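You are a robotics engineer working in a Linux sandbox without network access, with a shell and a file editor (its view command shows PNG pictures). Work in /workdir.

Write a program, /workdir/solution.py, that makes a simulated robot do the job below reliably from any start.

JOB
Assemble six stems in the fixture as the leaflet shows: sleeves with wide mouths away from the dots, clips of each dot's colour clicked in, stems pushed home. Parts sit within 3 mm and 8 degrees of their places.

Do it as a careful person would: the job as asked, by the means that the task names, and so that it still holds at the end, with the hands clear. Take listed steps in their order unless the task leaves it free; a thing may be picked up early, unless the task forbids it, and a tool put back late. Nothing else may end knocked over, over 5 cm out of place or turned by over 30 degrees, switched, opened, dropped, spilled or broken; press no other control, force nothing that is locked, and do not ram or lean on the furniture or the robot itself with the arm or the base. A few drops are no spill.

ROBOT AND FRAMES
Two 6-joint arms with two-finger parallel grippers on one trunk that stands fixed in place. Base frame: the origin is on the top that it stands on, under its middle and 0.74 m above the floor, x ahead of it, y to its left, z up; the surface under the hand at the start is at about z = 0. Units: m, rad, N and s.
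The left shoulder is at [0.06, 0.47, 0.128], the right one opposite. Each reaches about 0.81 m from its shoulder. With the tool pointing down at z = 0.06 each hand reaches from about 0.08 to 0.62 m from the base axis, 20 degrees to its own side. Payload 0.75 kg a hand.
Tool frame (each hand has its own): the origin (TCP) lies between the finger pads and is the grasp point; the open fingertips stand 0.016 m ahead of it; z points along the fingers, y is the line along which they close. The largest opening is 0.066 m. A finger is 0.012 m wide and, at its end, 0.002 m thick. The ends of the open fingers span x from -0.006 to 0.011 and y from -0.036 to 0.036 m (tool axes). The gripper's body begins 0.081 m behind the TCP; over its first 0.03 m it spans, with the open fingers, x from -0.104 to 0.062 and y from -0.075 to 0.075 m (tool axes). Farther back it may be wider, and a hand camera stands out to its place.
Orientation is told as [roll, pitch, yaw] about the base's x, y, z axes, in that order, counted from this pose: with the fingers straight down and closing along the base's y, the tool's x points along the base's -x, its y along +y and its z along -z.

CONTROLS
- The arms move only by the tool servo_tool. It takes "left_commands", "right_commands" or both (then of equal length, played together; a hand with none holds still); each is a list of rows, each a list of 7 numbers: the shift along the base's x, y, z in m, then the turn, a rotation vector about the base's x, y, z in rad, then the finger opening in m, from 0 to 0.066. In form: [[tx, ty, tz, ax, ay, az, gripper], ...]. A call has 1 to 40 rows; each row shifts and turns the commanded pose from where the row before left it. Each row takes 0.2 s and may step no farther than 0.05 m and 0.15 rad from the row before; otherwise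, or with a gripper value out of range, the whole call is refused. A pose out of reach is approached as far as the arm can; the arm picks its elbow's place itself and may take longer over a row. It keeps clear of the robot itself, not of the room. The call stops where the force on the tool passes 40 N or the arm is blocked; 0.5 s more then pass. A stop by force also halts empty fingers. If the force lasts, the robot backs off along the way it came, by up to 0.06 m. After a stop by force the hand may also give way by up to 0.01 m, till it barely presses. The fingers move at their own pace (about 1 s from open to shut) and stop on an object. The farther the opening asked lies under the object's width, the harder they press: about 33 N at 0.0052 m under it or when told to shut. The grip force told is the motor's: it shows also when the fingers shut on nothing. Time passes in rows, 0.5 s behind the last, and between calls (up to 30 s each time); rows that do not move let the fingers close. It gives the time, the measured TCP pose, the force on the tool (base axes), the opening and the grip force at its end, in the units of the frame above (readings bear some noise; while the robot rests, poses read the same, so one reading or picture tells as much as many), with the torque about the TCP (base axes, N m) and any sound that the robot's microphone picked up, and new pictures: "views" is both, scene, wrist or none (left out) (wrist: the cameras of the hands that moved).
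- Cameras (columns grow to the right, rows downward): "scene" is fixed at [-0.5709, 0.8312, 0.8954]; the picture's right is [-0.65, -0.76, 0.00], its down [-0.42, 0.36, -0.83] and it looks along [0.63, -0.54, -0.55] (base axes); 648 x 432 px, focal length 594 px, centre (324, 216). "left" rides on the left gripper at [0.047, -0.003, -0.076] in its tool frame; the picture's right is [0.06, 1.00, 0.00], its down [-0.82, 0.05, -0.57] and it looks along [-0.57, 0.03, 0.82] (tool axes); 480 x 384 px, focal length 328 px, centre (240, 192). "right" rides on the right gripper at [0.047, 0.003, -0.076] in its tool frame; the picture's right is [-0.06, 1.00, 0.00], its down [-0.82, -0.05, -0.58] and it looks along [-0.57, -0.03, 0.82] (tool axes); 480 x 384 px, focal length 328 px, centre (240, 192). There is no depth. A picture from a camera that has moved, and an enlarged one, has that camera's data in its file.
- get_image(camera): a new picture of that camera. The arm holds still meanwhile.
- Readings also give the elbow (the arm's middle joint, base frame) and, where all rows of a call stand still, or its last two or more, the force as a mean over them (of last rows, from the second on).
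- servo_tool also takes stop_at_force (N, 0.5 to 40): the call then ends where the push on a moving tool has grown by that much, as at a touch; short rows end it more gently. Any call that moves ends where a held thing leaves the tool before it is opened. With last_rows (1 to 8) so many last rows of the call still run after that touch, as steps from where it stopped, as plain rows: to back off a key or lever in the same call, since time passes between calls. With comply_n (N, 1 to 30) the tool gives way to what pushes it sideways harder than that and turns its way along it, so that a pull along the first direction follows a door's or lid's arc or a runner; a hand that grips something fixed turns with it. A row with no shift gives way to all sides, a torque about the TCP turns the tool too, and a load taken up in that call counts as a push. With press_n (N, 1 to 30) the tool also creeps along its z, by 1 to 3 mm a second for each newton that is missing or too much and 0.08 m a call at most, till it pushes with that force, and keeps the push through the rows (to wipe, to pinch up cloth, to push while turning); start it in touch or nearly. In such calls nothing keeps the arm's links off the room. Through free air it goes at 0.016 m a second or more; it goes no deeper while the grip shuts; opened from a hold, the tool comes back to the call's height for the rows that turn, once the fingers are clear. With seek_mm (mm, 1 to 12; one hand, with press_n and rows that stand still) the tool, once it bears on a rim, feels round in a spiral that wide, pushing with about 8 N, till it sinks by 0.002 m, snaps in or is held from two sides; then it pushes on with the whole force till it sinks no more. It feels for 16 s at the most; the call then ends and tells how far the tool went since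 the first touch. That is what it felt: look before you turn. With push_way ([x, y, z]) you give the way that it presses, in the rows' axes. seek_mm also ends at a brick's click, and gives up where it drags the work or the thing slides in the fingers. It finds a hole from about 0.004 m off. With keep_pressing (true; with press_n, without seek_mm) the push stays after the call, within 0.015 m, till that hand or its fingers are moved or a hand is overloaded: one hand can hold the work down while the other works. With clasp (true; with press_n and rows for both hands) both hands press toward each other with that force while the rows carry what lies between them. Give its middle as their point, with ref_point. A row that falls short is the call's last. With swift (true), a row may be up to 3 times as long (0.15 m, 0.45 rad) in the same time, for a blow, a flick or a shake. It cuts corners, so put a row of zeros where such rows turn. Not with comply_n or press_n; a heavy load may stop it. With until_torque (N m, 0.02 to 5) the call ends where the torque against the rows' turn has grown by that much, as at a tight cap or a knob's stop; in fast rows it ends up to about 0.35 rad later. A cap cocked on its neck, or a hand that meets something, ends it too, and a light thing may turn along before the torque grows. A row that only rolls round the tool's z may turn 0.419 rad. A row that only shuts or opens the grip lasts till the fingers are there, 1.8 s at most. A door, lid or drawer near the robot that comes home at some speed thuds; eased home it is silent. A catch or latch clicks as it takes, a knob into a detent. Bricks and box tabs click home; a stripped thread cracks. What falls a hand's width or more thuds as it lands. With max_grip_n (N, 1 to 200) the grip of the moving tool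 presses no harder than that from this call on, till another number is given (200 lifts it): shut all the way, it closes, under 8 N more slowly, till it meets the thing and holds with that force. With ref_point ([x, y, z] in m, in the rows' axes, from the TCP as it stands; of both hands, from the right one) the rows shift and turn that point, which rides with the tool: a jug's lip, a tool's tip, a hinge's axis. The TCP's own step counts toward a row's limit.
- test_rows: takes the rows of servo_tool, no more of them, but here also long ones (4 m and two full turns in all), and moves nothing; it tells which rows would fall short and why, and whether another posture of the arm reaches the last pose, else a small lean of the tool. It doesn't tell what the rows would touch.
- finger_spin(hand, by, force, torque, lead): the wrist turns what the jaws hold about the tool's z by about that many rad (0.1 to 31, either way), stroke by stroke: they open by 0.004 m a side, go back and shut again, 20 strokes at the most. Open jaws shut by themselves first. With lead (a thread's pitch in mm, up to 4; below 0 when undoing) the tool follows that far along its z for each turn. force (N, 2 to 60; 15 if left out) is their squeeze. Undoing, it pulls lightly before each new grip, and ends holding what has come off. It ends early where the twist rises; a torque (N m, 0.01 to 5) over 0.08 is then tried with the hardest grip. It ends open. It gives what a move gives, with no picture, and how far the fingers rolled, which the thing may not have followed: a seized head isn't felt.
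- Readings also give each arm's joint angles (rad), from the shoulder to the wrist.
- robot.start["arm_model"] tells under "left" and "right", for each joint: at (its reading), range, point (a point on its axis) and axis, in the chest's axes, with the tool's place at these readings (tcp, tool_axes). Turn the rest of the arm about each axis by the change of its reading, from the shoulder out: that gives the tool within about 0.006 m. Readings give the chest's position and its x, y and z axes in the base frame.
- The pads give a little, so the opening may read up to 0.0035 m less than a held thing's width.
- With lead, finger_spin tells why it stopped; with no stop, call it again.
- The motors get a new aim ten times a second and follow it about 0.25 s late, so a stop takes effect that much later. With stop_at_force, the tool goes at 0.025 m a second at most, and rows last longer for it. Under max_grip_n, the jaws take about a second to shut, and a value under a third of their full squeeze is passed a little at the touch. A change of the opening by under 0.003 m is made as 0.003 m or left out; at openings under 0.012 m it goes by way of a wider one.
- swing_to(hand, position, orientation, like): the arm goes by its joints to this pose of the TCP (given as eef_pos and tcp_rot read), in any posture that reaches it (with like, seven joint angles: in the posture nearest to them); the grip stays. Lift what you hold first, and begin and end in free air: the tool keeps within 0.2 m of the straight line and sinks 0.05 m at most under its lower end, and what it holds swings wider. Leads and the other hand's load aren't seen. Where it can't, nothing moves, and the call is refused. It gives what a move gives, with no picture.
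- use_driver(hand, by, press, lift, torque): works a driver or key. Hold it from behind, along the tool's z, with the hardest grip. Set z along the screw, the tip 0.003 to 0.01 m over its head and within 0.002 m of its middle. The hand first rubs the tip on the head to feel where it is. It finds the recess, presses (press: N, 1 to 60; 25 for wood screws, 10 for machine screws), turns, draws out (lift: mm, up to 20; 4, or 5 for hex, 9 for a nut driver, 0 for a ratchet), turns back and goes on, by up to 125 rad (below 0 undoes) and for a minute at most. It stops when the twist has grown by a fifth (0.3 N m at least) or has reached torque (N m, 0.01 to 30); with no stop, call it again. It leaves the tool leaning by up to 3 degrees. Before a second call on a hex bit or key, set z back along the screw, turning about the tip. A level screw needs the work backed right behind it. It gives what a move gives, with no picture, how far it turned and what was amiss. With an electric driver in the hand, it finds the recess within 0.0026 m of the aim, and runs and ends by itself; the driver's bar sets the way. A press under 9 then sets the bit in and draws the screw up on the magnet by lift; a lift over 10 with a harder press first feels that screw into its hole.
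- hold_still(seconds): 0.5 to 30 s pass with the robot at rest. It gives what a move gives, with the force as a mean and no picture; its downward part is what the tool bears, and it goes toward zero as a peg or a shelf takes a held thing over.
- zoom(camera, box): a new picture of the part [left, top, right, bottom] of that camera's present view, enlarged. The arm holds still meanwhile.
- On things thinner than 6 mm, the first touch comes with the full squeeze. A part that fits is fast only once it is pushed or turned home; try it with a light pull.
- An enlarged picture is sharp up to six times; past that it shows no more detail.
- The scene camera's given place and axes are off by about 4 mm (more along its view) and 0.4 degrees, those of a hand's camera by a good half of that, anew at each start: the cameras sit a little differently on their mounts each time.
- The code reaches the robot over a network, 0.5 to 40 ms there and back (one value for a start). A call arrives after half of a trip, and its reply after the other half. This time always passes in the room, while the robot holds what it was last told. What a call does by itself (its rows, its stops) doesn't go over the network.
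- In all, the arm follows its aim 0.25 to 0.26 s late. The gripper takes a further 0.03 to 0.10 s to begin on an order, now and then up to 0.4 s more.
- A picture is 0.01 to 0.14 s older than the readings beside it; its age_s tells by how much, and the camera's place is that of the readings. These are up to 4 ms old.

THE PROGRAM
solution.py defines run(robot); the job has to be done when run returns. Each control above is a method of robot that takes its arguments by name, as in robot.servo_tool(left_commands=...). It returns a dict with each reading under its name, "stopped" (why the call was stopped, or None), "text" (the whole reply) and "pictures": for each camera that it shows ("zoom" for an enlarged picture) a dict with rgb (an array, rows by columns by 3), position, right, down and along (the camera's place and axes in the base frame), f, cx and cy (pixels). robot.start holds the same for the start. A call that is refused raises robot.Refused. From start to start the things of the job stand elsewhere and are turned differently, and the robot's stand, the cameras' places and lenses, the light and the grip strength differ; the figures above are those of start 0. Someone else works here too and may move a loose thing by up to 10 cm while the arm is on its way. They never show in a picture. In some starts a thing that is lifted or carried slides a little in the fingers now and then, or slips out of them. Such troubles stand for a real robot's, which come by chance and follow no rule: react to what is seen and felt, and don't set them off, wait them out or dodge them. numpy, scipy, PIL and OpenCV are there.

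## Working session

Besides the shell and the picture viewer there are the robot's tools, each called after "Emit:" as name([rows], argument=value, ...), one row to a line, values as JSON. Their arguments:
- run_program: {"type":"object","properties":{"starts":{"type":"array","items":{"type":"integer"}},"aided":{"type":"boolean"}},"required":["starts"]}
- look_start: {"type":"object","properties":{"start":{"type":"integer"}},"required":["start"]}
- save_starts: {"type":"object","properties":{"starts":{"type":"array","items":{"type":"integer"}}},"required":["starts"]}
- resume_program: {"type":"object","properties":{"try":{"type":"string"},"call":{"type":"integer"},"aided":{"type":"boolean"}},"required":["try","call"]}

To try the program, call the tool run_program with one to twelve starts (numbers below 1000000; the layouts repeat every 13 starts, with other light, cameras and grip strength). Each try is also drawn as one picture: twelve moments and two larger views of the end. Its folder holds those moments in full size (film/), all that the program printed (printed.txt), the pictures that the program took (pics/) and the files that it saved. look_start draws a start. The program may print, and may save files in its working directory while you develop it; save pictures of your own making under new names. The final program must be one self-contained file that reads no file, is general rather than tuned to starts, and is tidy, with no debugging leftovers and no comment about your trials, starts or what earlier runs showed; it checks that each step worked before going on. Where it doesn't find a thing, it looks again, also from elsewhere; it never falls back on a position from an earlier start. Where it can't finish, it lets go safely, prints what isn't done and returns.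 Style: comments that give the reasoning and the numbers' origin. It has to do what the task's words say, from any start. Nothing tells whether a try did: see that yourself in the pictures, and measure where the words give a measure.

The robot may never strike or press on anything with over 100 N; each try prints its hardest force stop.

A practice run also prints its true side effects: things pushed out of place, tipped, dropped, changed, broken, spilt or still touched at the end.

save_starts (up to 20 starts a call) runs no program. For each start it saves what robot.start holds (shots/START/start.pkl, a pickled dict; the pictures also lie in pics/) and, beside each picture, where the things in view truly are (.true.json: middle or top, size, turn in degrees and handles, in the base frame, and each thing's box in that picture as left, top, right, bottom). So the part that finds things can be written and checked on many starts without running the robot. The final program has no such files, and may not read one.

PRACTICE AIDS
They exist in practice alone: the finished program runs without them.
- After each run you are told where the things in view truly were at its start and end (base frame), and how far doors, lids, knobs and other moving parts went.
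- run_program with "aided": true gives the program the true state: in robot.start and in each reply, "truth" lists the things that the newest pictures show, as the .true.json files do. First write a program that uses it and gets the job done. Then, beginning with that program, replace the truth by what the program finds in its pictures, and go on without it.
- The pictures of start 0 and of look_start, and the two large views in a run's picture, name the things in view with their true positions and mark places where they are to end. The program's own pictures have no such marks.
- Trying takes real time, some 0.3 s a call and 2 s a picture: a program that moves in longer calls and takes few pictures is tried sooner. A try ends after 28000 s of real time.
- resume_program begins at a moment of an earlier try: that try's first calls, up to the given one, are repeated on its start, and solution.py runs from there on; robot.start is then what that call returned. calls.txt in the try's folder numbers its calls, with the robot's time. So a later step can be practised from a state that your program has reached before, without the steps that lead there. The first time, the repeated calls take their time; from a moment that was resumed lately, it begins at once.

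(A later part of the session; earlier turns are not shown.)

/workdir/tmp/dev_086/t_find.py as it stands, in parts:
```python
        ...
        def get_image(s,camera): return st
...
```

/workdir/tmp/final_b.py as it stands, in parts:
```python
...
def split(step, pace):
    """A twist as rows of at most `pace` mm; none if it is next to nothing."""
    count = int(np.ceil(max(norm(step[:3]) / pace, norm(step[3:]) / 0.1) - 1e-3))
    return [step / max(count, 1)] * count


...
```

```bash
cd /workdir && python - <<'E'
from PIL import Image, ImageDraw
ns=[311,314,332,334,336,354,356,373,375,377,395,397,414,417,426,437]
im=Image.new('RGB',(400*4,320*4))
for i,n in enumerate(ns):
    p=Image.open(f'runs/089_start519/pics/{n:03d}_right.png').convert('RGB').resize((400,320))
    ImageDraw.Draw(p).text((4,4),str(n),fill=(255,255,0))
    im.paste(p,((i%4)*400,(i//4)*320))
im.save('tmp/s519.png')
E
awk '$4!="servo_tool"{printf "%s:%s(%s) ",$1,$4,$2}' runs/089_start519/calls.txt | cut -c1-3600; echo; sed -n 285,395p runs/089_start519/calls.txt | awk '{printf "%s:%.1f%s ",$1,$2-p,($4=="servo_tool"?"":"*");p=$2}'; echo; sed -n 1300,1350p runs/090_start519/log.txt | cut -c1-200
```

```text
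3:get_image(3.8) 4:get_image(3.8) 6:get_image(7.0) 8:get_image(16.8) 10:get_image(20.9) 12:get_image(23.9) 14:get_image(27.5) 16:get_image(30.3) 18:get_image(32.5) 19:zoom(37.1) 20:zoom(37.7) 21:zoom(38.4) 22:zoom(39.0) 23:zoom(39.7) 24:zoom(40.2) 26:get_image(43.0) 28:get_image(53.5) 30:get_image(64.3) 31:zoom(72.8) 34:get_image(80.0) 35:zoom(83.7) 36:zoom(84.2) 37:zoom(84.8) 38:zoom(85.4) 39:zoom(85.9) 41:get_image(88.4) 42:zoom(92.7) 43:zoom(93.2) 44:zoom(93.8) 47:get_image(105.5) 49:get_image(109.0) 51:get_image(111.8) 53:get_image(115.4) 55:get_image(117.9) 57:get_image(124.7) 59:get_image(128.6) 61:get_image(134.2) 64:get_image(145.7) 66:get_image(155.0) 68:get_image(169.6) 70:get_image(173.3) 81:get_image(188.1) 93:get_image(202.0) 97:zoom(212.9) 99:zoom(214.5) 108:get_image(226.6) 111:get_image(229.5) 118:get_image(235.7) 129:get_image(253.1) 131:get_image(254.8) 144:get_image(270.8) 148:get_image(276.5) 175:get_image(311.4) 178:get_image(320.6) 180:get_image(324.4) 188:get_image(336.9) 199:get_image(348.7) 202:get_image(355.8) 204:get_image(359.6) 213:get_image(373.2) 224:get_image(385.6) 226:get_image(390.9) 228:get_image(394.7) 236:get_image(406.2) 247:get_image(418.7) 249:get_image(426.4) 251:get_image(430.4) 260:get_image(446.8) 271:get_image(460.1) 273:get_image(469.5) 275:get_image(473.6) 292:get_image(499.6) 294:get_image(503.8) 296:get_image(507.3) 313:get_image(530.0) 315:get_image(533.7) 331:get_image(556.6) 333:get_image(562.6) 335:get_image(566.3) 352:get_image(589.1) 354:get_image(593.0) 371:get_image(615.4) 373:get_image(619.3) 382:get_image(633.1) 393:get_image(646.4) 395:zoom(651.0) 397:zoom(652.8) 405:get_image(663.8) 408:get_image(666.9) 418:get_image(676.8) 427:zoom(692.0) 429:zoom(694.1) 446:zoom(720.9) 448:zoom(723.9) 456:get_image(734.8) 459:get_image(738.1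) 466:get_image(744.4) 476:zoom(760.2) 478:zoom(761.9) 486:get_image(772.7) 489:get_image(776.0) 497:get_image(783.0) 508:zoom(799.3) 510:zoom(801.3) 527:zoom(824.7) 529:zoom(827.7) 537:get_image(840.4) 540:get_image(843.3) 548:get_image(851.3) 558:zoom(863.7) 560:zoom(865.4) 582:zoom(896.6) 584:zoom(899.5) 592:get_image(911.5) 595:get_image(915.1) 601:get_image(920.4) 609:get_image(927.6) 621:get_image(946.4) 623:get_image(948.2) 626:get_image(954.2) 628:get_image(960.1) 630:get_image(961.9) 644:get_image(976.9) 648:get_image(982.8) 675:get_image(1017.8) 677:get_image(1024.1) 679:get_image(1025.8) 691:get_image(1040.1) 695:get_image(1046.0) 722:get_image(1081.1) 724:get_image(1086.8) 726:get_image(1088.5) 740:get_image(1103.9) 744:get_image(1109.7) 771:get_image(1142.6) 773:get_image(1148.1) 775:get_image(1149.8) 797:get_image(1175.0) 799:get_image(1176.7) 812:get_image(1191.1) 816:get_image(1196.8) 843:get_image(1230.1) 845:get_image(1235.1) 847:get_image(1238.7) 849:get_image(1242.4) 851:get_image(1246.2) 853:get_image(1251.1) 855:get_image(1252.8) 868:get_image(1267.9) 872:get_image(1273.6) 899:get_image(1307.0) 901:get_image(1310.4) 904:get_image(1315.1) 907:get_image(1320.3) 910:get_image(1325.3) 913:get_image(1330.4) 916:get_image(1335.5) 

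285:487.9 286:0.9 287:0.8 288:0.9 289:1.5 290:1.5 291:6.1 292:0.0* 293:4.2 294:0.0* 295:3.5 296:0.0* 297:1.3 298:0.9 299:1.1 300:1.1 301:1.3 302:1.7 303:2.3 304:1.7 305:1.3 306:1.4 307:1.1 308:0.7 309:0.9 310:1.5 311:2.1 312:2.3 313:0.0* 314:3.7 315:0.0* 316:1.9 317:1.2 318:1.1 319:0.9 320:1.3 321:1.9 322:2.3 323:1.7 324:1.1 325:1.3 326:0.8 327:0.9 328:1.5 329:1.5 330:3.5 331:0.0* 332:6.0 333:0.0* 334:3.7 335:0.0* 336:1.3 337:0.9 338:1.3 339:1.1 340:1.4 341:1.7 342:2.1 343:1.7 344:1.3 345:1.3 346:1.1 347:0.7 348:1.0 349:1.5 350:2.1 351:2.3 352:0.0* 353:3.9 354:0.0* 355:1.9 356:1.1 357:1.3 358:0.9 359:1.4 360:2.0 361:2.3 362:1.7 363:1.1 364:1.1 365:0.9 366:0.8 367:0.9 368:1.5 369:1.4 370:2.1 371:0.0* 372:3.9 373:0.0* 374:2.0 375:1.0 376:1.1 377:0.9 378:1.3 379:1.9 380:2.7 381:2.9 382:0.0* 383:2.4 384:1.3 385:1.7 386:1.6 387:0.9 388:0.9 389:0.7 390:0.9 391:1.3 392:1.6 393:0.0* 394:4.6 395:0.0* 
[273 469s] STEP sleeve 5 real 352s
[273 469s]  CHOSE ('sleeve', '(-162.0,-440.3,12.5|0.0,0.0,-68.2)', 'right', 4.6, '(41.0,-1.9,-5.7|18.0,0.0,180.0)', 'SHUNT')
[274 479s]   r 31 [-193.6 -451.    -5.8] g66  -> [ 249.8 -461.1  125.3] F [5.2, 1.8, 0.6] w65.9 
[274 479s]   go (-123.4,-468.9,90.0|18.0,0.0,111.8) off [ 1.5  1.8 15.4]
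[275 479s]    match sleeve pic275 score 0.67 n 361 d [ 3.3  2.8 -0.5  0.  -0.1 -0.1] wh 1.00 m 163 0.18s
[275 479s]    match sleeve pic275 score 0.41 n 337 d [-8.2 -2.9 -0.9 -0.   0.1  3.1] wh 1.00 m 54.8 0.14s
[275 479s]    match sleeve pic275 score 0.66 n 308 d [ 3.3 -2.9  0.7 -0.   0.1  0.1] wh 1.00 m 133 0.14s
[275 479s]    match sleeve pic275 score 0.40 n 285 d [-6.6  3.2  0.4  0.1  0.1 -0.4] wh 1.00 m 44.5 0.17s
[275 479s]    match sleeve pic275 score 0.53 n 354 d [ 3.4  2.9  1.2  0.2 -0.2  0.1] wh 1.00 m 98.9 0.14s
[275 479s]    match sleeve pic275 score 0.37 n 307 d [-8.3 -3.8 -4.1 -0.   1.5 -1.6] wh 1.00 m 41.9 0.13s
[275 479s]    match sleeve pic275 score 0.54 n 333 d [ 3.4  1.5 -2.9  0.1  0.   0.3] wh 1.00 m 97.9 0.13s
[275 479s]    match sleeve pic275 score 0.32 n 330 d [-11.1  -4.5   3.9   0.   -1.6  -1.8] wh 1.00 m 32.7 0.13s
[275 479s]    match sleeve pic275 score 0.50 n 330 d [ 6.5  0.9  6.4 -0.  -3.4 -0.2] wh 1.00 m 79.7 0.13s
[275 479s]    match sleeve pic275 score 0.34 n 265 d [-8.7  0.3 -5.7 -0.1  4.2  0. ] wh 1.00 m 29.9 0.12s
[275 479s]    match sleeve pic275 score 0.50 n 289 d [ 4.4 -2.1 -4.   0.2  0.2  0.1] wh 1.00 m 71.7 0.12s
[275 479s]    match sleeve pic275 score 0.36 n 310 d [-8.8 -0.3  6.6 -0.  -2.1 -0. ] wh 1.00 m 39.8 0.12s
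[275 479s]    match sleeve pic275 score 0.54 n 284 d [ 5.5 -3.2  2.  -0.  -0.2 -0.1] wh 1.00 m 81.1 0.12s
[275 479s]    match sleeve pic275 score 0.33 n 279 d [-8.6  4.1 -2.5 -0.1 -0.1 -0.1] wh 1.00 m 30.5 0.13s
[275 479s]    match sleeve pic275 score 0.51 n 304 d [ 4.  -3.8 -2.2  0.1  1.2 -1.4] wh 1.00 m 77.9 0.12s
[275 479s]    match sleeve pic275 score 0.35 n 261 d [-8.3  3.8  3.9  0.  -1.6  1.7] wh 1.00 m 32.5 0.12s
[275 479s]   located (-158.2,-442.3,12.5|0.0,-0.1,-68.3) score 0.67 hand (-121.9,-467.1,105.9|20.1,1.0,112.9)
[276 482s]   r 5 [-13.9 -10.4 -73.7] g66  -> [ 236.4 -473.3   54.6] F [1.2, 0.8, 2.0] w65.9 
[276 482s]   go (-136.2,-477.6,35.3|18.0,0.0,111.7) off [ 1.  -1.4 -0.1]
[277 482s]    match sleeve pic277 score 0.71 n 349 d [ 0.1  0.2  0.3  0.1 -0.1 -0.1] wh 1.00 m 173 0.19s
[277 482s]   located (-158.1,-442.3,12.5|0.1,-0.0,-68.4) score 0.71 hand (-135.3,-479.0,35.0|18.2,-0.0,111.9)
[278 484s]   r 4 [ -4.8  -0.4 -13. ] g36  -> [ 231.  -473.5   41.2] F [0.5, -0.1, 2.6] w35.9 
[278 484s]   go (-140.1,-479.3,22.0|18.0,0.0,111.6) off [-0.6  0.3 -0.4]
[279 485s]   r 3 [-1.4 -1.2 -6.3] g36  -> [ 230.4 -474.1   35.1] F [1.8, -0.8, 3.0] w35.9 
[279 485s]   go (-142.1,-480.1,15.4|18.0,0.0,111.6) off [0.8 0.5 0.2]
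[280 486s]   r 4 [-3.4 -1.6 -8.8] g36  -> [ 226.5 -475.2   26.1] F [0.6, 1.3, 3.1] w35.9 
[280 486s]   go (-144.7,-481.1,6.8|18.0,0.0,111.6) off [-0.4  0.5 -0.2]
[281 487s]   r 1 [0. 0. 0.] g0 {'max_grip_n': 200} -> [ 226.1 -475.6   25.8] F [1.7, 0.0, 3.4] w24.4 
[282 489s]   r 4 [ 4.   0.4 19.4] g0  -> [ 223.6 -476.    40.4] F [-0.4, 0.3, -5.0] w24.4 
[282 489s]   go (-145.5,-481.0,22.3|17.7,0.2,111.7) off [-2.6 -0.6 -1.5]
[283 491s]   r 7 [28.4 11.4 69.4] g0  -> [ 254.4 -466.3  109. ] F [-0.6, -1.1, -4.8] w24.4 
[283 491s]   go (-119.6,-471.2,90.0|18.0,0.0,111.6) off [ 2.5 -1.  -0.7]
[284 493s]   r 6 [24.9 65.6 -3.7] g0  -> [ 283.6 -401.5  108.5] F [6.0, 1.0, 0.9] w24.4 
[284 493s]   go (-84.0,-402.5,90.0|0.0,0.2,111.5) off [ 1.9 -1.   1.2]
[285 495s]   r 6 [ -1.3  -0.8 -69.1] g0  -> [ 280.9 -399.8   41.8] F [0.1, 1.3, 1.9] w24.4 
[285 495s]   go (-83.9,-402.8,25.8|0.0,0.2,111.5) off [-1.4  1.2 -1.4]
[286 496s]   r 3 [  1.4  -1.3 -10.2] g0  -> [ 283.3 -400.1   31.5] F [-0.4, 1.0, 3.4] w24.4 
[286 496s]   go (-83.8,-402.8,14.3|0.0,0.2,111.5) off [ 1.   1.1 -0.1]
[287 497s]   r 4 [-0.9 -1.1 -4.9] g0  -> [ 281.7 -400.7   27.1] F [0.0, 1.4, 2.4] w24.4 
[287 497s]   go (-83.8,-402.8,9.3|0.0,0.2,111.5) off [-0.7  0.5  0.5]
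[288 498s]   r 2 [ 0.7 -0.5 -3.5] g0  -> [ 283.  -401.3   23.5] F [0.8, 0.3, 3.6] w24.4 
[288 498s]   go (-83.8,-402.8,6.3|0.0,0.3,111.5) off [ 0.7 -0.1  0. ]
[289 499s]   r 1 [2.3 1.5 3. ] g0  -> [ 282.6 -401.7   23.2] F [0.8, -0.8, 1.3] w24.4 
[290 500s]   r 1 [0. 0. 0.] g36 {'max_grip_n': 200} -> [ 281.8 -402.3   23.4] F [-0.9, -0.8, -1.9] w36.3 
[291 501s]   r 5 [ 1.   0.2 32.9] g36  -> [ 279.6 -403.6   52.1] F [0.0, -1.1, -4.0] w36.3 
[291 501s]   go (-84.5,-403.8,36.2|0.0,0.4,110.9) off [-2.2 -1.8 -1.5]
[291 501s]  CHOSE ('sleeve', '(-98.7,-365.1,12.5|0.0,0.0,-68.5)', 'right', 1.1, '(-3.9,0.0,-3.5|0.0,30.0,0.0)', 'square')
```

View /workdir/tmp/s519.png

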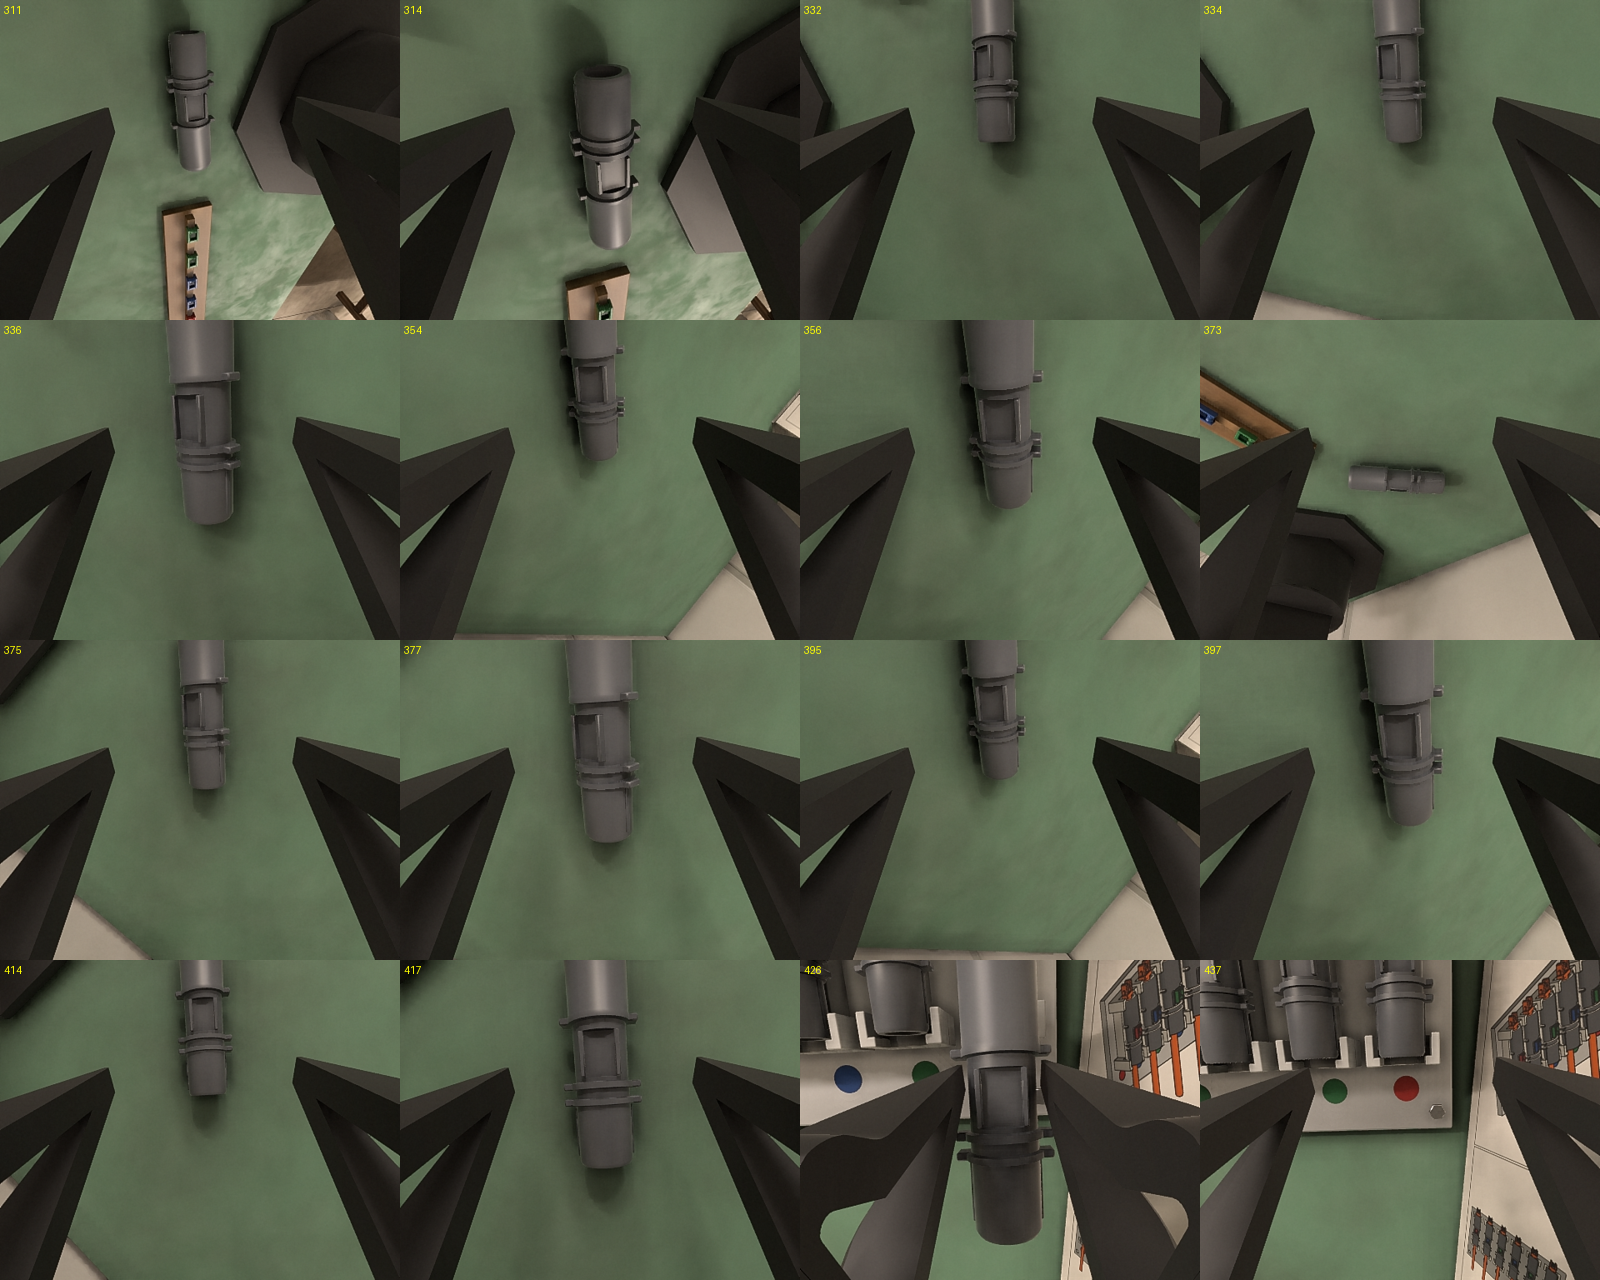

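```bash
cd /workdir && sed -n 556,622p runs/089_start519/calls.txt | awk '{printf "%s:%.1f%s ",$1,$2-p,($4=="servo_tool"?"":"*");p=$2}'; echo; sed -n 508,530p runs/089_start519/calls.txt | awk '{printf "%s:%.1f%s ",$1,$2-p,($4=="servo_tool"?"":"*");p=$2}'; echo; sed -n 855,935p solution.py; grep -n "def withdraw" -A48 solution.py; grep -n "def put_down" -A40 solution.py
```

```text
556:860.4 557:3.3 558:0.0* 559:1.7 560:0.0* 561:1.9 562:1.2 563:1.1 564:1.7 565:1.3 566:1.5 567:1.4 568:1.3 569:1.6 570:1.6 571:1.7 572:1.9 573:2.4 574:1.9 575:1.3 576:1.3 577:0.9 578:0.7 579:1.4 580:1.5 581:1.6 582:0.0* 583:2.9 584:0.0* 585:2.0 586:1.0 587:1.3 588:1.5 589:1.3 590:2.2 591:2.7 592:0.0* 593:2.5 594:1.1 595:0.0* 596:1.3 597:1.1 598:0.7 599:1.1 600:1.1 601:0.0* 602:1.3 603:1.1 604:1.3 605:0.7 606:0.8 607:0.9 608:1.1 609:0.0* 610:1.3 611:1.3 612:1.2 613:1.1 614:1.3 615:0.9 616:0.9 617:0.9 618:1.6 619:4.3 620:4.0 621:0.0* 622:1.8 
508:799.3* 509:2.0 510:0.0* 511:1.2 512:1.1 513:1.1 514:1.8 515:1.3 516:1.7 517:1.8 518:1.7 519:1.3 520:1.2 521:0.9 522:0.8 523:0.9 524:1.5 525:2.4 526:2.7 527:0.0* 528:3.0 529:0.0* 530:2.0 
        if q0 is None or q1 is None:
            yield goal, None
            return
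        count, q = int(max(norm(gap(start, goal)[:3]) / 40, np.abs(q1 - q0).max() / 0.25)) + 1, q0
        for t in np.arange(1, count + 1) / count:
            hand = pose(self._true(q0 + t * (q1 - q0), self.state)[:3, :3], start[:3, 3] + t * gap(start, goal)[:3])
            q = self.joints_for(hand, q)
            yield hand, q

    def _steps(self, q0, q1, pace):
        """A straight line for the tool, turned as the joints would turn it, so that the
        wrist goes round the way that it can. `pace` is in mm a row."""
        first, last = self._chain(q0)[0], self._chain(q1)[0]
        count = int(max(norm(last[:3, 3] - first[:3, 3]) / pace, np.abs(q1 - q0).max() / 0.2)) + 1
        while True:
            path = [pose(self._chain(q0 + t * (q1 - q0))[0][:3, :3], first[:3, 3] + t * (last[:3, 3] - first[:3, 3]))
                    for t in np.linspace(0, 1, count + 1)]
            steps = np.array([gap(a, b) for a, b in zip(path, path[1:])])
            if np.linalg.norm(steps[:, 3:], axis=1).max() < 0.14:       # the controls allow 0.15
                return steps
            count += 1 + count // 10

    def _send(self, steps, **options):
        """Play these steps. What the joints don't follow of them is kept in mind as lead."""
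        rows = [[*map(float, step[:3] / 1000), *map(float, step[3:]), self.opening / 1000] for step in steps]
        self.lead = self.lead + np.linalg.solve(self._chain(self.q)[1], sum(steps, np.zeros(6)))
        for i in range(0, len(rows), 40):
            before = self.q
            reply = self.robot.servo_tool(**{self.side + "_commands": rows[i:i + 40]}, views="none", **options)
            self._note(reply)
            self.sounds += str(reply.get("heard") or "")
            self.lead -= self.q - before
            self.balked = "out of reach" in reply["text"]
            if self.balked:
                self.lead = np.clip(self.lead, -SLACK, SLACK)
            if reply["stopped"]:
                self.lead = np.zeros(6)
                self.check_grip()
                raise Mishap(f"the {self.side} arm was stopped")

    def go(self, hand, pace=45.0, touching=False):
        """Move by the difference between where the hand is and this pose. A joint that turns
        back first gets its dead band on top, or the hand would swerve by several mm. In free
        air, what is then still missing is put down to gravity; in touch it is strain, which
        the next move takes off again."""
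        before, self.origin = self.q, self.hand
        q = self.joints_for(hand, before if norm(gap(self.hand, hand)[3:]) < 0.5 else None)
        if q is None:
            raise Mishap(f"the {self.side} arm can't reach")
        steps = self._steps(before, q, pace)
        first, last = self._chain(before)[1], self._chain(q)[1]
        going, ending = (np.linalg.solve(J, step) * len(steps) for J, step in ((first, steps[0]), (last, steps[-1])))
        slack = dead_bands(last)
        early = np.where(np.abs(going) > 0.002, np.sign(going) * slack, np.clip(self.lead, -slack, slack))
        late = np.where(np.abs(ending) > 0.02, np.sign(ending) * slack, early)
        # The arm trails its rows and a picture may be 0.14 s old, so still rows let it come to rest.
        still = np.zeros((1 + (pace > 20), 6))
        self._send([*split(first @ (early - self.lead), 25), *steps, *split(last @ (late - early), 25), *still])
        self.lead = q + late - self.q
        if self.balked or not (touching or self.resting):
            self.lead = np.where(np.abs(self.q - before) > 0.005, late, np.clip(self.lead, -slack, slack))
        if norm(gap(self.hand, hand)[:3]) > (5 if self.balked and pace < 20 else 30):
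            raise Mishap(f"the {self.side} arm did not get there")

    def relax(self):
        """Take off all strain, lest the hand spring aside when the fingers open."""
        self._send(split(self._chain(self.q)[1] @ -self.lead, 25))

    def sink(self, hand, pace=4.0, touching=False):
        """A short, nearly vertical move. The wrist takes out the level error by tilting the hand
        a fraction of a degree, so that the big joints with their wide dead bands need not turn back."""
        now, upright = apply(self.hand, self.wrist), apply(hand, self.wrist)
        tilt = np.cross(upright - hand[:3, 3], (now - upright) * (1, 1, 0)) / norm(self.wrist) ** 2
        self.go(nudge(hand, np.r_[0, 0, 0, tilt * min(1, 1.2 * DEG / (norm(tilt) + 1e-9))]), pace, touching)

    def settle(self, hand, within, tries=4):
        """Soft joints with friction stop a millimetre or so off, so go again until the hand is
        close enough. `within` holds the tolerances across the table and in height. False if
        it comes to rest on something instead."""
        for _ in range(tries):
            error = gap(self.hand, hand)
2180:    def withdraw(self):
2181-        """Lay down what is still in the fingers, at the last on whatever is below, and get clear of the work."""
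2182-        arm = self.busy
2183-        for last in (False, False, True):
2184-            with suppress(Exception):
2185-                if arm.load:
2186-                    self.recover()
2187-                if arm.load and last:
2188-                    arm.feel(-UP, arm.hand[2, 3])
2189-                    self.let_go(arm, 60)
2190-                elif arm.load:
2191-                    self.put_down(arm, None)
2192-                return self.park(arm)
2193-
2194-    def run(self):
2195-        """The leaflet's order: the nearest bay whole, then five sleeves, five clips, five stems."""
2196-        first, *others = self.bays
2197-        try:
2198-            self.prepare()
2199-            for bays in ([first], others):
2200-                for goal, bay in product(("first check", "clip", "stem"), bays):
2201-                    self.attempt(goal, bay)
2202-            # Work in one bay may disturb another, so all are looked over, and again after a repair.
2203-            for bay in self.bays[::-1] * 3:
2204-                self.attempt("last check", bay)
2205-        except Exception as error:
2206-            print(f"Giving up: {error}.")
2207-        self.withdraw()
2208-        missing = [f"bay {bay.number + 1} ({', '.join(bay.lacks())})" for bay in self.bays if bay.lacks()]
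2209-        print(f"Not done: {', '.join(missing)}." if missing else "All six stems are assembled.")
2210-
2211-
2212-def run(robot):
2213-    Job(robot).run()
1804:    def put_down(self, arm, holds):
1805-        """Lay the load down, if possible where it can be taken with one of these holds."""
1806-        part = holds and self.plan.handy_spot(arm, holds) or self.plan.handy_spot(arm, None)
1807-        if part is None:
1808-            raise Mishap(f"there is no room to put the {arm.load.kind.name} down")
1809-        hand = part.pose @ inv(arm.held)
1810-        self.travel(arm, self.plan.above(arm, hand))
1811-        arm.go(hand @ shift(z=-20), 25)
1812-        arm.check_grip()
1813-        for z, pace in ((8.5, 8), (3.5, 4)):
1814-            if not arm.resting:
1815-                arm.go(shift(z=z) @ hand, pace)
1816-        arm.settle(shift(z=0.5) @ hand, (6, 1), 3)
1817-        # It has to be looked for if it has landed on something, or if its ends were never seen.
1818-        as_planned = gap(hand, arm.hand)[2] < 5 and arm.load.shape is not ROD
1819-        if as_planned:
1820-            part.handled = True
1821-            self.plan.loose.append(part)
1822-        self.let_go(arm, 30)
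1823-        if not as_planned:
1824-            self.look_for(arm, part.kind, part.pose[:3, 3])
1825-
1826-    def fetch(self, kind, places):
1827-        """The arm that holds a part of this kind ready for these places; it fetches one unless
1828-        it still does. One that has given trouble twice is put down and taken afresh."""
1829-        self.holds[kind.name] = self.plan.holds(kind, places)
1830-        for _ in range(16):
1831-            arm = self.busy
1832-            if arm.load and arm.load.kind is kind and arm.grasp.square and arm.troubles < 2:
1833-                return arm
1834-            if arm.load:
1835-                self.put_down(arm, self.holds[arm.load.kind.name])
1836-            choice = self.choose(kind)
1837-            if choice:
1838-                self.pick(*choice)
1839-            else:
1840-                self.search(kind)
1841-        raise Mishap(f"no {kind.name} can be taken")
1842-
1843-    def see_load(self, arm, picture, loose):
1844-        arm.check_grip()
```

```bash
cd /workdir && cat > solution.py <<'E'
def run(robot):
    print(robot.start["text"])
    robot.get_image(camera="scene")
    robot.get_image(camera="right")
E
```

```text
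(no output)
```

Emit:
resume_program(try="089_start519", call=566)

```text
start 519: the program ran to its end; ended at 874 s after 2 calls; force stops 0; side effects: sb clip5 is still touched; picture: runs/091_start519/film.png
truly, at the start (base frame, m): large grey sleeve middle [0.16, 0.09, 0.013], turned 22.0 degrees; thick orange stem middle [0.232, 0.296, 0.006], turned -92.0 degrees; large grey sleeve middle [0.21, -0.442, 0.013], turned -69.0 degrees; thick orange stem middle [0.286, 0.333, 0.006], turned -87.0 degrees; large grey sleeve middle [0.442, -0.167, 0.013], turned 39.0 degrees; thick orange stem middle [0.131, 0.272, 0.006], turned -109.0 degrees; large grey sleeve middle [0.382, -0.389, 0.013], turned 80.0 degrees; thick orange stem middle [0.342, 0.347, 0.006], turned -94.0 degrees; large grey sleeve middle [0.515, -0.35, 0.013], turned 2.0 degrees; thick orange stem middle [0.419, 0.236, 0.006], turned -90.0 degrees; large grey sleeve middle [0.479, -0.439, 0.013], turned -148.0 degrees; thick orange stem middle [0.55, 0.423, 0.006], turned -7.0 degrees; cordless inspection lamp middle [0.101, 0.739, 0.238], turned -145.0 degrees; clip board middle [0.146, -0.231, 0.008], turned -73.0 degrees
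truly, at the end (base frame, m): large grey sleeve middle [0.245, 0.001, 0.043], turned -90.0 degrees; thick orange stem middle [0.246, -0.031, 0.04], turned -90.0 degrees; large grey sleeve middle [0.485, 0.001, 0.043], turned -90.0 degrees; thick orange stem middle [0.286, 0.333, 0.006], turned -87.0 degrees; large grey sleeve middle [0.293, 0.002, 0.043], turned -90.0 degrees; thick orange stem middle [0.131, 0.272, 0.006], turned -109.0 degrees; large grey sleeve middle [0.437, 0.002, 0.043], turned -90.0 degrees; thick orange stem middle [0.342, 0.347, 0.006], turned -94.0 degrees; large grey sleeve middle [0.342, 0.002, 0.043], turned -90.0 degrees; thick orange stem middle [0.419, 0.236, 0.006], turned -90.0 degrees; large grey sleeve middle [0.389, 0.002, 0.043], turned -90.0 degrees; thick orange stem middle [0.55, 0.423, 0.006], turned -7.0 degrees; red clip middle [0.135, -0.195, 0.056], turned -75.0 degrees; clip board middle [0.146, -0.231, 0.008], turned -73.0 degrees; cordless inspection lamp middle [0.101, 0.739, 0.238], turned -145.0 degrees
clock: 874.1
left_eef_pos: [0.407, 0.4282, 0.2184]
left_tcp_rot: [0.06, 0.005, 0.01]
left_force: [0.0, -0.8, -0.4]
left_mean force: [0.21, -0.19, -0.02]
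left_torque: [-0.02, 0.02, 0.01]
left_gripper_width: 0.0659
left_grasp_force: 0.1
left_joint angles: [0.154, -0.023, 0.0, 1.632, -0.058, 1.548, 0.164]
left_elbow: [0.1121, 0.462, 0.429]
right_eef_pos: [0.1384, -0.2061, 0.0709]
right_tcp_rot: [-0.002, 0.525, -1.222]
right_force: [1.6, 3.6, -2.2]
right_mean force: [1.72, 4.56, -1.42]
right_torque: [0.08, -0.09, 0.0]
right_gripper_width: 0.0103
right_grasp_force: 13.2
right_joint angles: [0.983, -0.291, 0.0, 2.543, 0.698, 0.686, 1.698]
right_elbow: [0.044, -0.494, 0.433]
right joints allow a turn about the tool's z of: [1.222, -4.712]
chest position: [-0.0, 0.0001, 0.128]
chest axes: [[1.0, 0.0, 0.0], [0.0, 1.0, 0.0], [0.0, 0.0, 1.0]]
```

```bash
cd /workdir; ls -dt runs/* | head -2
```

```text
runs/091_start519
runs/090_start513
```

```bash
cd /workdir && cat > solution.py <<'E'
def run(robot):
    print({k: v for k, v in robot.start.items() if k not in ("pictures", "text", "arm_model")})
    robot.zoom(camera="scene", box=[300, 0, 620, 300])
E
ls runs/091_start519/pics; grep -n "def pick" -A62 tmp/final_b.py; grep -n "def check_grip" -A16 tmp/final_b.py
```

```text
618_scene.json
618_scene.png
619_right.json
619_right.png
1736:    def pick(self, part, grasp, arm):
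1737-        """One try at taking a part. It is looked at twice on the way down, as it may have been moved."""
1738-        planned, rest, arm.opening = part.frame, part.rest, 66.0
1739-        self.travel(arm, self.plan.above(arm, planned @ grasp.hand))
1740-        # How far it may be off in height, roll and pitch. A clip's size tells little of its
1741-        # height, a stem's outline little of its roll.
1742-        perched = {"sleeve": (2, 8, 4), "stem": (15, 0.5, 10)}.get(part.kind.name, (0.3, 8, 8))
1743-        tilts = perched if part.floor is None else (0.3, 0.5, 0.3)
1744-        for first in (True, False):
1745-            picture = arm.picture(part.pose[:3, 3] if part.small else None)
1746-            if first:
1747-                # Among the fixture's many edges a wrong way round fits more easily by chance. And
1748-                # two viewpoints that disagree must not send the hand to and fro for ever.
1749-                habit = (2 if part.floor is None else 1.05) + 0.2 * part.looks
1750-                part.looks += 1
1751-                place = arm.believe(self.identify(arm, picture, part, spread(7, 7, *tilts, 4 + 4 * part.small), habit))
1752-            else:
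1753-                lie = inv(part.frame) @ part.pose
1754-                place = arm.believe(arm.sight(picture, part.shape, part.frame, spread(2, 2, *tilts, 2), (), lie))
1755-            if place is None:
1756-                self.plan.loose.remove(part)
1757-                arm.bad_poses.append(arm.hand)
1758-                return self.find_lost(arm, part.kind, part.pose)
1759-            part.put(centred(picture, arm.camera, place) if part.shape is ROD and first else place)
1760-            if (part.rest is not rest or not near(part.frame, planned, spread(15, 15, 15, 8, 8, 8))
1761-                    or self.plan.cost(arm, [part.frame @ grasp.hand]) == np.inf):
1762-                return None         # to be planned anew
1763-            if first:
1764-                arm.go(part.frame @ grasp.hand @ shift(z=-30))
1765-        self.close_on(part, grasp, arm)
1766-
1767-    def close_on(self, part, grasp, arm):
1768-        kind, hand = part.kind, part.frame @ grasp.hand
1769-        part.score = 0          # it may get shoved now, so any later sighting of it is better
1770-        arm.opening = grasp.opening
1771-        for back in (16, 9):
1772-            if not arm.resting:
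1773-                arm.go(hand @ shift(z=-back), 8)
1774-        # A thin rod's picture tells little about its height, so the table is felt for instead.
1775-        # A perched one is taken up to 5 mm deeper than it seems to need.
1776-        if not arm.settle(hand @ shift(z=-9), (3, 6) if kind is STEM else (1.5, 3)):
1777-            raise Mishap(f"something is in the way to the {kind.name}")
1778-        if kind is STEM:
1779-            arm.feel(hand[:3, 2], 12 if part.floor is None else 20)
1780-            if part.floor == 0:
1781-                part.pose = shift(z=apply(arm.hand, fingers(grasp.opening))[:, 2].min() - 0.3) @ part.pose
1782-        else:
1783-            arm.go(hand, 8)
1784-            arm.settle(hand, (1.5, 1.2))
1785-            # A slanting finger may meet the table early; that will do for a thick part.
1786-            if arm.hand[2, 3] - hand[2, 3] > kind.width / 4:
1787-                raise Mishap(f"the fingers don't get down beside the {kind.name}")
1788-        # A clip weighs next to nothing. Should it slip under the full squeeze, it would shoot off the table.
1789-        arm.grip(0, 8 if part.small else 200)
1790-        if not (kind.fits(arm.width) if grasp.square else arm.holding):
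1791-            arm.grip(grasp.opening)
1792-            raise Mishap(f"the fingers did not close on the {kind.name}")
1793-        self.plan.loose.remove(part)
1794-        # A perched clip's tilt is seen no better than to 10 degrees, which is more than it really has.
1795-        place = part.frame @ pose(part.rest[:3, :3]) if part.small else part.pose
1796-        arm.take(part, pinched(kind, inv(arm.hand) @ place), grasp)
1797-        if part.shape is ROD and abs(part.pose[2, 0]) > np.sin(4 * DEG):
1798-            # Its upper end may be in a sleeve's mouth, though by 30 mm at most on such a slant.
986:    def check_grip(self):
987-        if self.load and not self.holding:
988-            raise Mishap(f"the {self.load.kind.name} has slipped out")
989-
990-
991-# ----------------------------------------------------------------------------- planning
992-
993-CRUISE = 90.0       # fingertips in transit: 30 mm over the filled fixture, for load and sag
994-DROOP = 0.2         # a stem can tip in the fingers by 11 degrees, which is 30 mm at its far end
995-OWN_SIDE = 590.0    # the table's half width; a wall or other furniture stands beyond
996-FAR_SIDE = 320.0    # the other arm waits beyond this
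997-
998-# The outside of the hand is a cross: the fingers' rail, a bracket ahead and the camera behind.
999-BODY = np.array([(x, y, z) for x in (-30, 25) for y in (-75, -38, 0, 38, 75) for z in (-90, -115)]
1000-                + [(x, y, z) for x, z in ((-108, -105), (-108, -150), (-70, -105), (58, -97)) for y in (-24, 24)]
1001-                + [(x, y, z) for x in (-30, 30) for y in (-35, 35) for z in (-180, -235)], float)
1002-
```

Emit:
resume_program(try="089_start519", call=566)

```text
start 519: the program ran to its end; ended at 874 s after 1 calls; force stops 0; side effects: sb clip5 is still touched; picture: runs/092_start519/film.png
truly, at the start (base frame, m): large grey sleeve middle [0.16, 0.09, 0.013], turned 22.0 degrees; thick orange stem middle [0.232, 0.296, 0.006], turned -92.0 degrees; large grey sleeve middle [0.21, -0.442, 0.013], turned -69.0 degrees; thick orange stem middle [0.286, 0.333, 0.006], turned -87.0 degrees; large grey sleeve middle [0.442, -0.167, 0.013], turned 39.0 degrees; thick orange stem middle [0.131, 0.272, 0.006], turned -109.0 degrees; large grey sleeve middle [0.382, -0.389, 0.013], turned 80.0 degrees; thick orange stem middle [0.342, 0.347, 0.006], turned -94.0 degrees; large grey sleeve middle [0.515, -0.35, 0.013], turned 2.0 degrees; thick orange stem middle [0.419, 0.236, 0.006], turned -90.0 degrees; large grey sleeve middle [0.479, -0.439, 0.013], turned -148.0 degrees; thick orange stem middle [0.55, 0.423, 0.006], turned -7.0 degrees; cordless inspection lamp middle [0.101, 0.739, 0.238], turned -145.0 degrees; clip board middle [0.146, -0.231, 0.008], turned -73.0 degrees
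truly, at the end (base frame, m): large grey sleeve middle [0.245, 0.001, 0.043], turned -90.0 degrees; thick orange stem middle [0.246, -0.031, 0.04], turned -90.0 degrees; large grey sleeve middle [0.485, 0.001, 0.043], turned -90.0 degrees; thick orange stem middle [0.286, 0.333, 0.006], turned -87.0 degrees; large grey sleeve middle [0.293, 0.002, 0.043], turned -90.0 degrees; thick orange stem middle [0.131, 0.272, 0.006], turned -109.0 degrees; large grey sleeve middle [0.437, 0.002, 0.043], turned -90.0 degrees; thick orange stem middle [0.342, 0.347, 0.006], turned -94.0 degrees; large grey sleeve middle [0.342, 0.002, 0.043], turned -90.0 degrees; thick orange stem middle [0.419, 0.236, 0.006], turned -90.0 degrees; large grey sleeve middle [0.389, 0.002, 0.043], turned -90.0 degrees; thick orange stem middle [0.55, 0.423, 0.006], turned -7.0 degrees; red clip middle [0.245, -0.002, 0.055], turned -91.0 degrees; blue clip middle [0.389, -0.001, 0.055], turned -91.0 degrees; green clip middle [0.437, -0.001, 0.055], turned -91.0 degrees; blue clip middle [0.293, -0.001, 0.055], turned -92.0 degrees
{'stopped': None, 'clock': 874.1, 'left_eef_pos': [0.407, 0.4282, 0.2184], 'left_tcp_rot': [0.06, 0.005, 0.01], 'left_force': [0.0, -0.8, -0.4], 'left_mean force': [0.21, -0.19, -0.02], 'left_torque': [-0.02, 0.02, 0.01], 'left_gripper_width': 0.0659, 'left_grasp_force': 0.1, 'left_joint angles': [0.154, -0.023, 0.0, 1.632, -0.058, 1.548, 0.164], 'left_elbow': [0.1121, 0.462, 0.429], 'right_eef_pos': [0.1384, -0.2061, 0.0709], 'right_tcp_rot': [-0.002, 0.525, -1.222], 'right_force': [1.6, 3.6, -2.2], 'right_mean force': [1.72, 4.56, -1.42], 'right_torque': [0.08, -0.09, 0.0], 'right_gripper_width': 0.0103, 'right_grasp_force': 13.2, 'right_joint angles': [0.983, -0.291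, 0.0, 2.543, 0.698, 0.686, 1.698], 'right_elbow': [0.044, -0.494, 0.433], "right joints allow a turn about the tool's z of": [1.222, -4.712], 'chest position': [-0.0, 0.0001, 0.128], 'chest axes': [[1.0, 0.0, 0.0], [0.0, 1.0, 0.0], [0.0, 0.0, 1.0]]}
```

```bash
cd /workdir && ls runs/092_start519/pics && python - <<'E'
from PIL import Image
import glob
a=Image.open('runs/091_start519/pics/618_scene.png').convert('RGB'); b=Image.open('runs/091_start519/pics/619_right.png').convert('RGB'); c=Image.open(glob.glob('runs/092_start519/pics/*zoom.png')[0]).convert('RGB')
im=Image.new('RGB',(a.width+b.width+c.width,max(a.height,b.height,c.height)))
im.paste(a,(0,0));im.paste(b,(a.width,0));im.paste(c,(a.width+b.width,0));im.save('tmp/s519b.png')
E
sed -n 1797,1803p tmp/final_b.py; sed -n 1833,1850p runs/090_start519/log.txt | cut -c1-220; grep -h "stopped\|STOP" runs/0[6-9]*_start*/log.txt | cut -c1-260 | grep -v "stop_at_force" | head -30
cat > solution.py <<'E'
def run(robot):
    for i in range(3):
        r = robot.servo_tool(right_commands=[[0, 0, 0.01, 0, 0, 0, 0]] * 2 + [[0] * 7], views="none")
        print(r["stopped"], r["right_eef_pos"], r["right_force"], r["right_gripper_width"], r["right_grasp_force"])
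        print(r["text"].split("clock")[0])
E
```

```text
619_zoom.json
619_zoom.png
        if part.shape is ROD and abs(part.pose[2, 0]) > np.sin(4 * DEG):
            # Its upper end may be in a sleeve's mouth, though by 30 mm at most on such a slant.
            hand = shift(*level(part.pose)[:3, 0] * -45 * np.sign(part.pose[2, 0])) @ arm.hand
            arm.go(hand, 8)
        arm.go(shift(z=16) @ arm.hand, 15)
        arm.go(self.plan.above(arm, hand), 25)

[484 754s]  CHOSE ('red clip', '(-237.7,-175.4,20.0|0.0,0.0,-73.5)', 'right', 6.3, '(-2.5,0.0,0.5|0.0,30.0,0.0)', 'square')
[485 757s]   r 12 [-304.3 -194.   -31.9] g66  -> [ 137.  -202.8   87.7] F [4.9, 4.2, -0.4] w65.9 
[485 757s]   go (-232.8,-192.1,55.0|0.0,30.0,-73.5) off [-0.2  3.3 19.6]
[486 757s]    match clip pic486 score 0.64 n 103 d [ 2.1  0.7 -0.   0.   0.   0.1] wh 1.00 m 0.295 0.07s
[486 757s]    match clip pic486 score 0.43 n 100 d [ 3.3  0.4 -0.5  0.1  0.2  0.4] wh 1.00 m 0.0143 0.04s
[486 757s]    match clip pic486 score 0.57 n 115 d [-5.4 -0.7  0.3 -0.   0.1 -0.9] wh 1.00 m 0.0095 0.05s
[486 757s]    match clip pic486 score 0.39 n 102 d [ 1.4 -0.3 -0.5 -0.2  0.1 -0.4] wh 1.00 m 0.0113 0.04s
[486 757s]   located (-236.5,-177.2,20.0|0.0,0.0,-73.3) score 0.64 hand (-233.0,-188.8,74.6|1.6,31.4,-72.7)
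[487 758s]   r 4 [ -0.3   0.5 -31.5] g66  -> [ 136.1 -201.8   58.8] F [1.2, 1.1, 3.1] w65.9 
[487 758s]   go (-232.9,-189.2,46.5|0.0,30.0,-73.3) off [-1.2  0.1 -1.9]
[488 758s]    match clip pic488 score 0.66 n 92 d [ 0.7  0.1  0.2  0.2  0.  -0.9] wh 1.00 m 0.317 0.04s
[488 758s]   located (-236.3,-177.7,20.0|0.2,0.0,-74.2) score 0.66 hand (-234.1,-189.0,44.3|-0.5,29.7,-73.2)
[489 760s]   r 4 [ -1.7   6.5 -10.1] g24  -> [ 134.8 -195.5   49.2] F [0.1, -0.8, 2.2] w24.1 
[489 760s]   go (-234.8,-183.0,34.4|0.0,30.0,-74.2) off [-0.3  0.1  0.5]
[490 761s]   r 3 [-0.7  3.6 -6.4] g24  -> [ 134.4 -192.1   43.1] F [1.3, -0.1, 3.4] w24.1 
[490 761s]   go (-235.7,-179.7,28.3|0.0,30.0,-74.2) off [ 0.4 -0.2  0.4]
[491 762s]   r 3 [-1.6  4.9 -7.9] g24  -> [ 131.7 -189.    33.1] F [1.0, -1.3, 2.3] w24.1 
[491 762s]   go (-237.0,-175.3,20.5|0.0,30.0,-74.2) off [-1.3 -2.  -2.3]
[216 350s]   r 6 [  1.6 -17.   65.3] g0  -> [ 438.8 -424.4  106.7] F [-0.9, -0.3, -1.3] w0.0 {'stopped': 'stopped in row 6 (right hand): the held thing left the tool; the commanded pose is now the measured one'}
[394 656s]   r 4 [ 0.5  0.4 17.8] g0  -> [ 240.7 -300.1   57.2] F [1.7, -0.2, 1.1] w0.0 {'stopped': 'stopped in row 4 (right hand): the held thing left the tool; the commanded pose is now the measured one'}
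[388 666s]   r 15 [-42.7 261.2  -6.8] g0  -> [250.1 -41.5  99.9] F [0.7, 2.6, 0.2] w0.0 {'stopped': 'stopped in row 14 (right hand): the held thing left the tool; the commanded pose is now the measured one'}
[462 815s]   r 11 [-114.7  259.     3.1] g0  -> [290.3  28.2 105.3] F [-0.6, 1.0, 0.7] w0.0 {'stopped': 'stopped in row 9 (right hand): the held thing left the tool; the commanded pose is now the measured one'}
[313 568s]   r 6 [28.6 10.7 67.8] g0  -> [ 253.1 -463.9  108.2] F [-0.8, -0.9, -0.5] w0.0 {'stopped': 'stopped in row 6 (right hand): the held thing left the tool; the commanded pose is now the measured one'}
[662 1091s]   l 11 [  -3.1 -299.3   -3. ] g0  -> [294.8  58.7 105.7] F [1.3, -2.2, 1.4] w0.0 {'stopped': 'stopped in row 9 (left hand): the held thing left the tool; the commanded pose is now the measured one', 'heard': 'thud'}
[968 1918s]   r 5 [ 10.7   4.4 -53.6] g66  -> [ 517.8 -258.   101.9] F [-4.5, -2.2, 4.7] w64.8 {'stopped': 'stopped in row 5 (right hand): the force on the tool passed its limit at 54 N (the readings are from after the stop); the commanded pose is now the meas
[968 1918s] MISHAP the right arm was stopped
[977 1938s]   r 5 [  4.   -7.8 -52.6] g66  -> [ 518.7 -324.9  104.6] F [0.5, 0.3, 0.5] w64.6 {'stopped': 'stopped in row 4 (right hand): the force on the tool passed its limit at 47 N (the readings are from after the stop); the commanded pose is now the measur
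[977 1938s] MISHAP the right arm was stopped
[982 1945s]   r 5 [  1.8  -3.3 -58.8] g66  -> [ 523.1 -325.9  111.8] F [-3.9, 0.1, 5.3] w64.8 {'stopped': 'stopped in row 4 (right hand): the force on the tool passed its limit at 47 N (the readings are from after the stop); the commanded pose is now the measu
[982 1945s] MISHAP the right arm was stopped
[1065 2120s]   r 5 [  1.3 -10.1 -54.4] g66  -> [ 520.4 -355.4  107. ] F [-3.4, -0.3, 5.1] w65.0 {'stopped': 'stopped in row 5 (right hand): the force on the tool passed its limit at 48 N (the readings are from after the stop); the commanded pose is now the mea
[1065 2120s] MISHAP the right arm was stopped
[854 1368s]   l 11 [ 6.7 51.6 -6.9] g0  -> [366.1 105.9 112.4] F [1.2, -1.3, 0.3] w0.0 {'stopped': 'stopped in row 11 (left hand): the held thing left the tool; the commanded pose is now the measured one'}
[690 1092s]   l 13 [-108.5 -355.7  -12.1] g0  -> [443.5 235.1 110.2] F [1.2, 0.2, 1.3] w0.0 {'stopped': 'stopped in row 6 (left hand): the held thing left the tool; the commanded pose is now the measured one', 'heard': 'thud'}
[505 786s]   r 6 [ 0.5 -0.4 -5.3] g0  -> [ 165.8 -272.5   35.4] F [-1.0, -1.6, 3.3] w10.8 {'stopped': 'stopped in row 6 (right hand): the force on the tool passed its limit at 43 N (the readings are from after the stop); the commanded pose is now the measured 
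[505 786s] MISHAP the right arm was stopped
[685 1088s]   r 11 [236.8 158.3  30.9] g0  -> [ 416.1 -117.2   87.1] F [1.6, 0.4, 0.9] w0.0 {'stopped': 'stopped in row 7 (right hand): the held thing left the tool; the commanded pose is now the measured one'}
[794 1237s]   l 7 [ 2.  21.7 72.7] g0  -> [433.2 373.7 106.6] F [2.5, -1.1, 1.3] w0.0 {'stopped': 'stopped in row 7 (left hand): the held thing left the tool; the commanded pose is now the measured one', 'heard': 'thud'}
[371 666s]   r 9 [ 39.5 235.6  -9.2] g0  -> [297.6 -36.7 100.6] F [-0.1, -1.7, -0.9] w0.0 {'stopped': 'stopped in row 9 (right hand): the held thing left the tool; the commanded pose is now the measured one'}
[521 876s]   r 12 [ 83.8 319.3  -3.9] g0  -> [ 394.  -117.1   99.6] F [2.4, 1.6, 0.7] w1.0 {'stopped': 'stopped in row 6 (right hand): the held thing left the tool; the commanded pose is now the measured one'}
[86 192s]   l 7 [27.3 49.4 62.4] g0  -> [121.8  64.6 116.4] F [-1.2, 0.9, -1.0] w0.0 {'stopped': 'stopped in row 6 (left hand): the held thing left the tool; the commanded pose is now the measured one'}
[332 532s]   r 7 [ 67.3 -19.8  66.3] g0  -> [  80.  -232.9   98. ] F [-1.5, 0.3, 0.9] w0.0 {'stopped': 'stopped in row 5 (right hand): the held thing left the tool; the commanded pose is now the measured one'}
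[588 880s]   l 15 [-253.6 -414.8  -21.9] g0  -> [243.1  65.3 126.7] F [0.3, -0.4, 0.2] w0.0 {'stopped': 'stopped in row 14 (left hand): the held thing left the tool; the commanded pose is now the measured one', 'heard': 'thud'}
[582 938s]   r 6 [67.8 -0.7 -4.5] g0  -> [ 207.8 -230.6  106.1] F [0.7, 1.2, 1.0] w0.0 {'stopped': 'stopped in row 6 (right hand): the held thing left the tool; the commanded pose is now the measured one'}
[288 468s]   r 6 [-12.6   4.3  68.2] g0  -> [ 505.7 -406.1  109.6] F [0.1, -0.2, 0.3] w0.0 {'stopped': 'stopped in row 6 (right hand): the held thing left the tool; the commanded pose is now the measured one'}
[353 572s]   r 12 [326.9 -29.1  -0.9] g0  -> [ 234.1 -282.5  102.2] F [1.3, 1.1, -0.7] w0.0 {'stopped': 'stopped in row 5 (right hand): the held thing left the tool; the commanded pose is now the measured one'}
```

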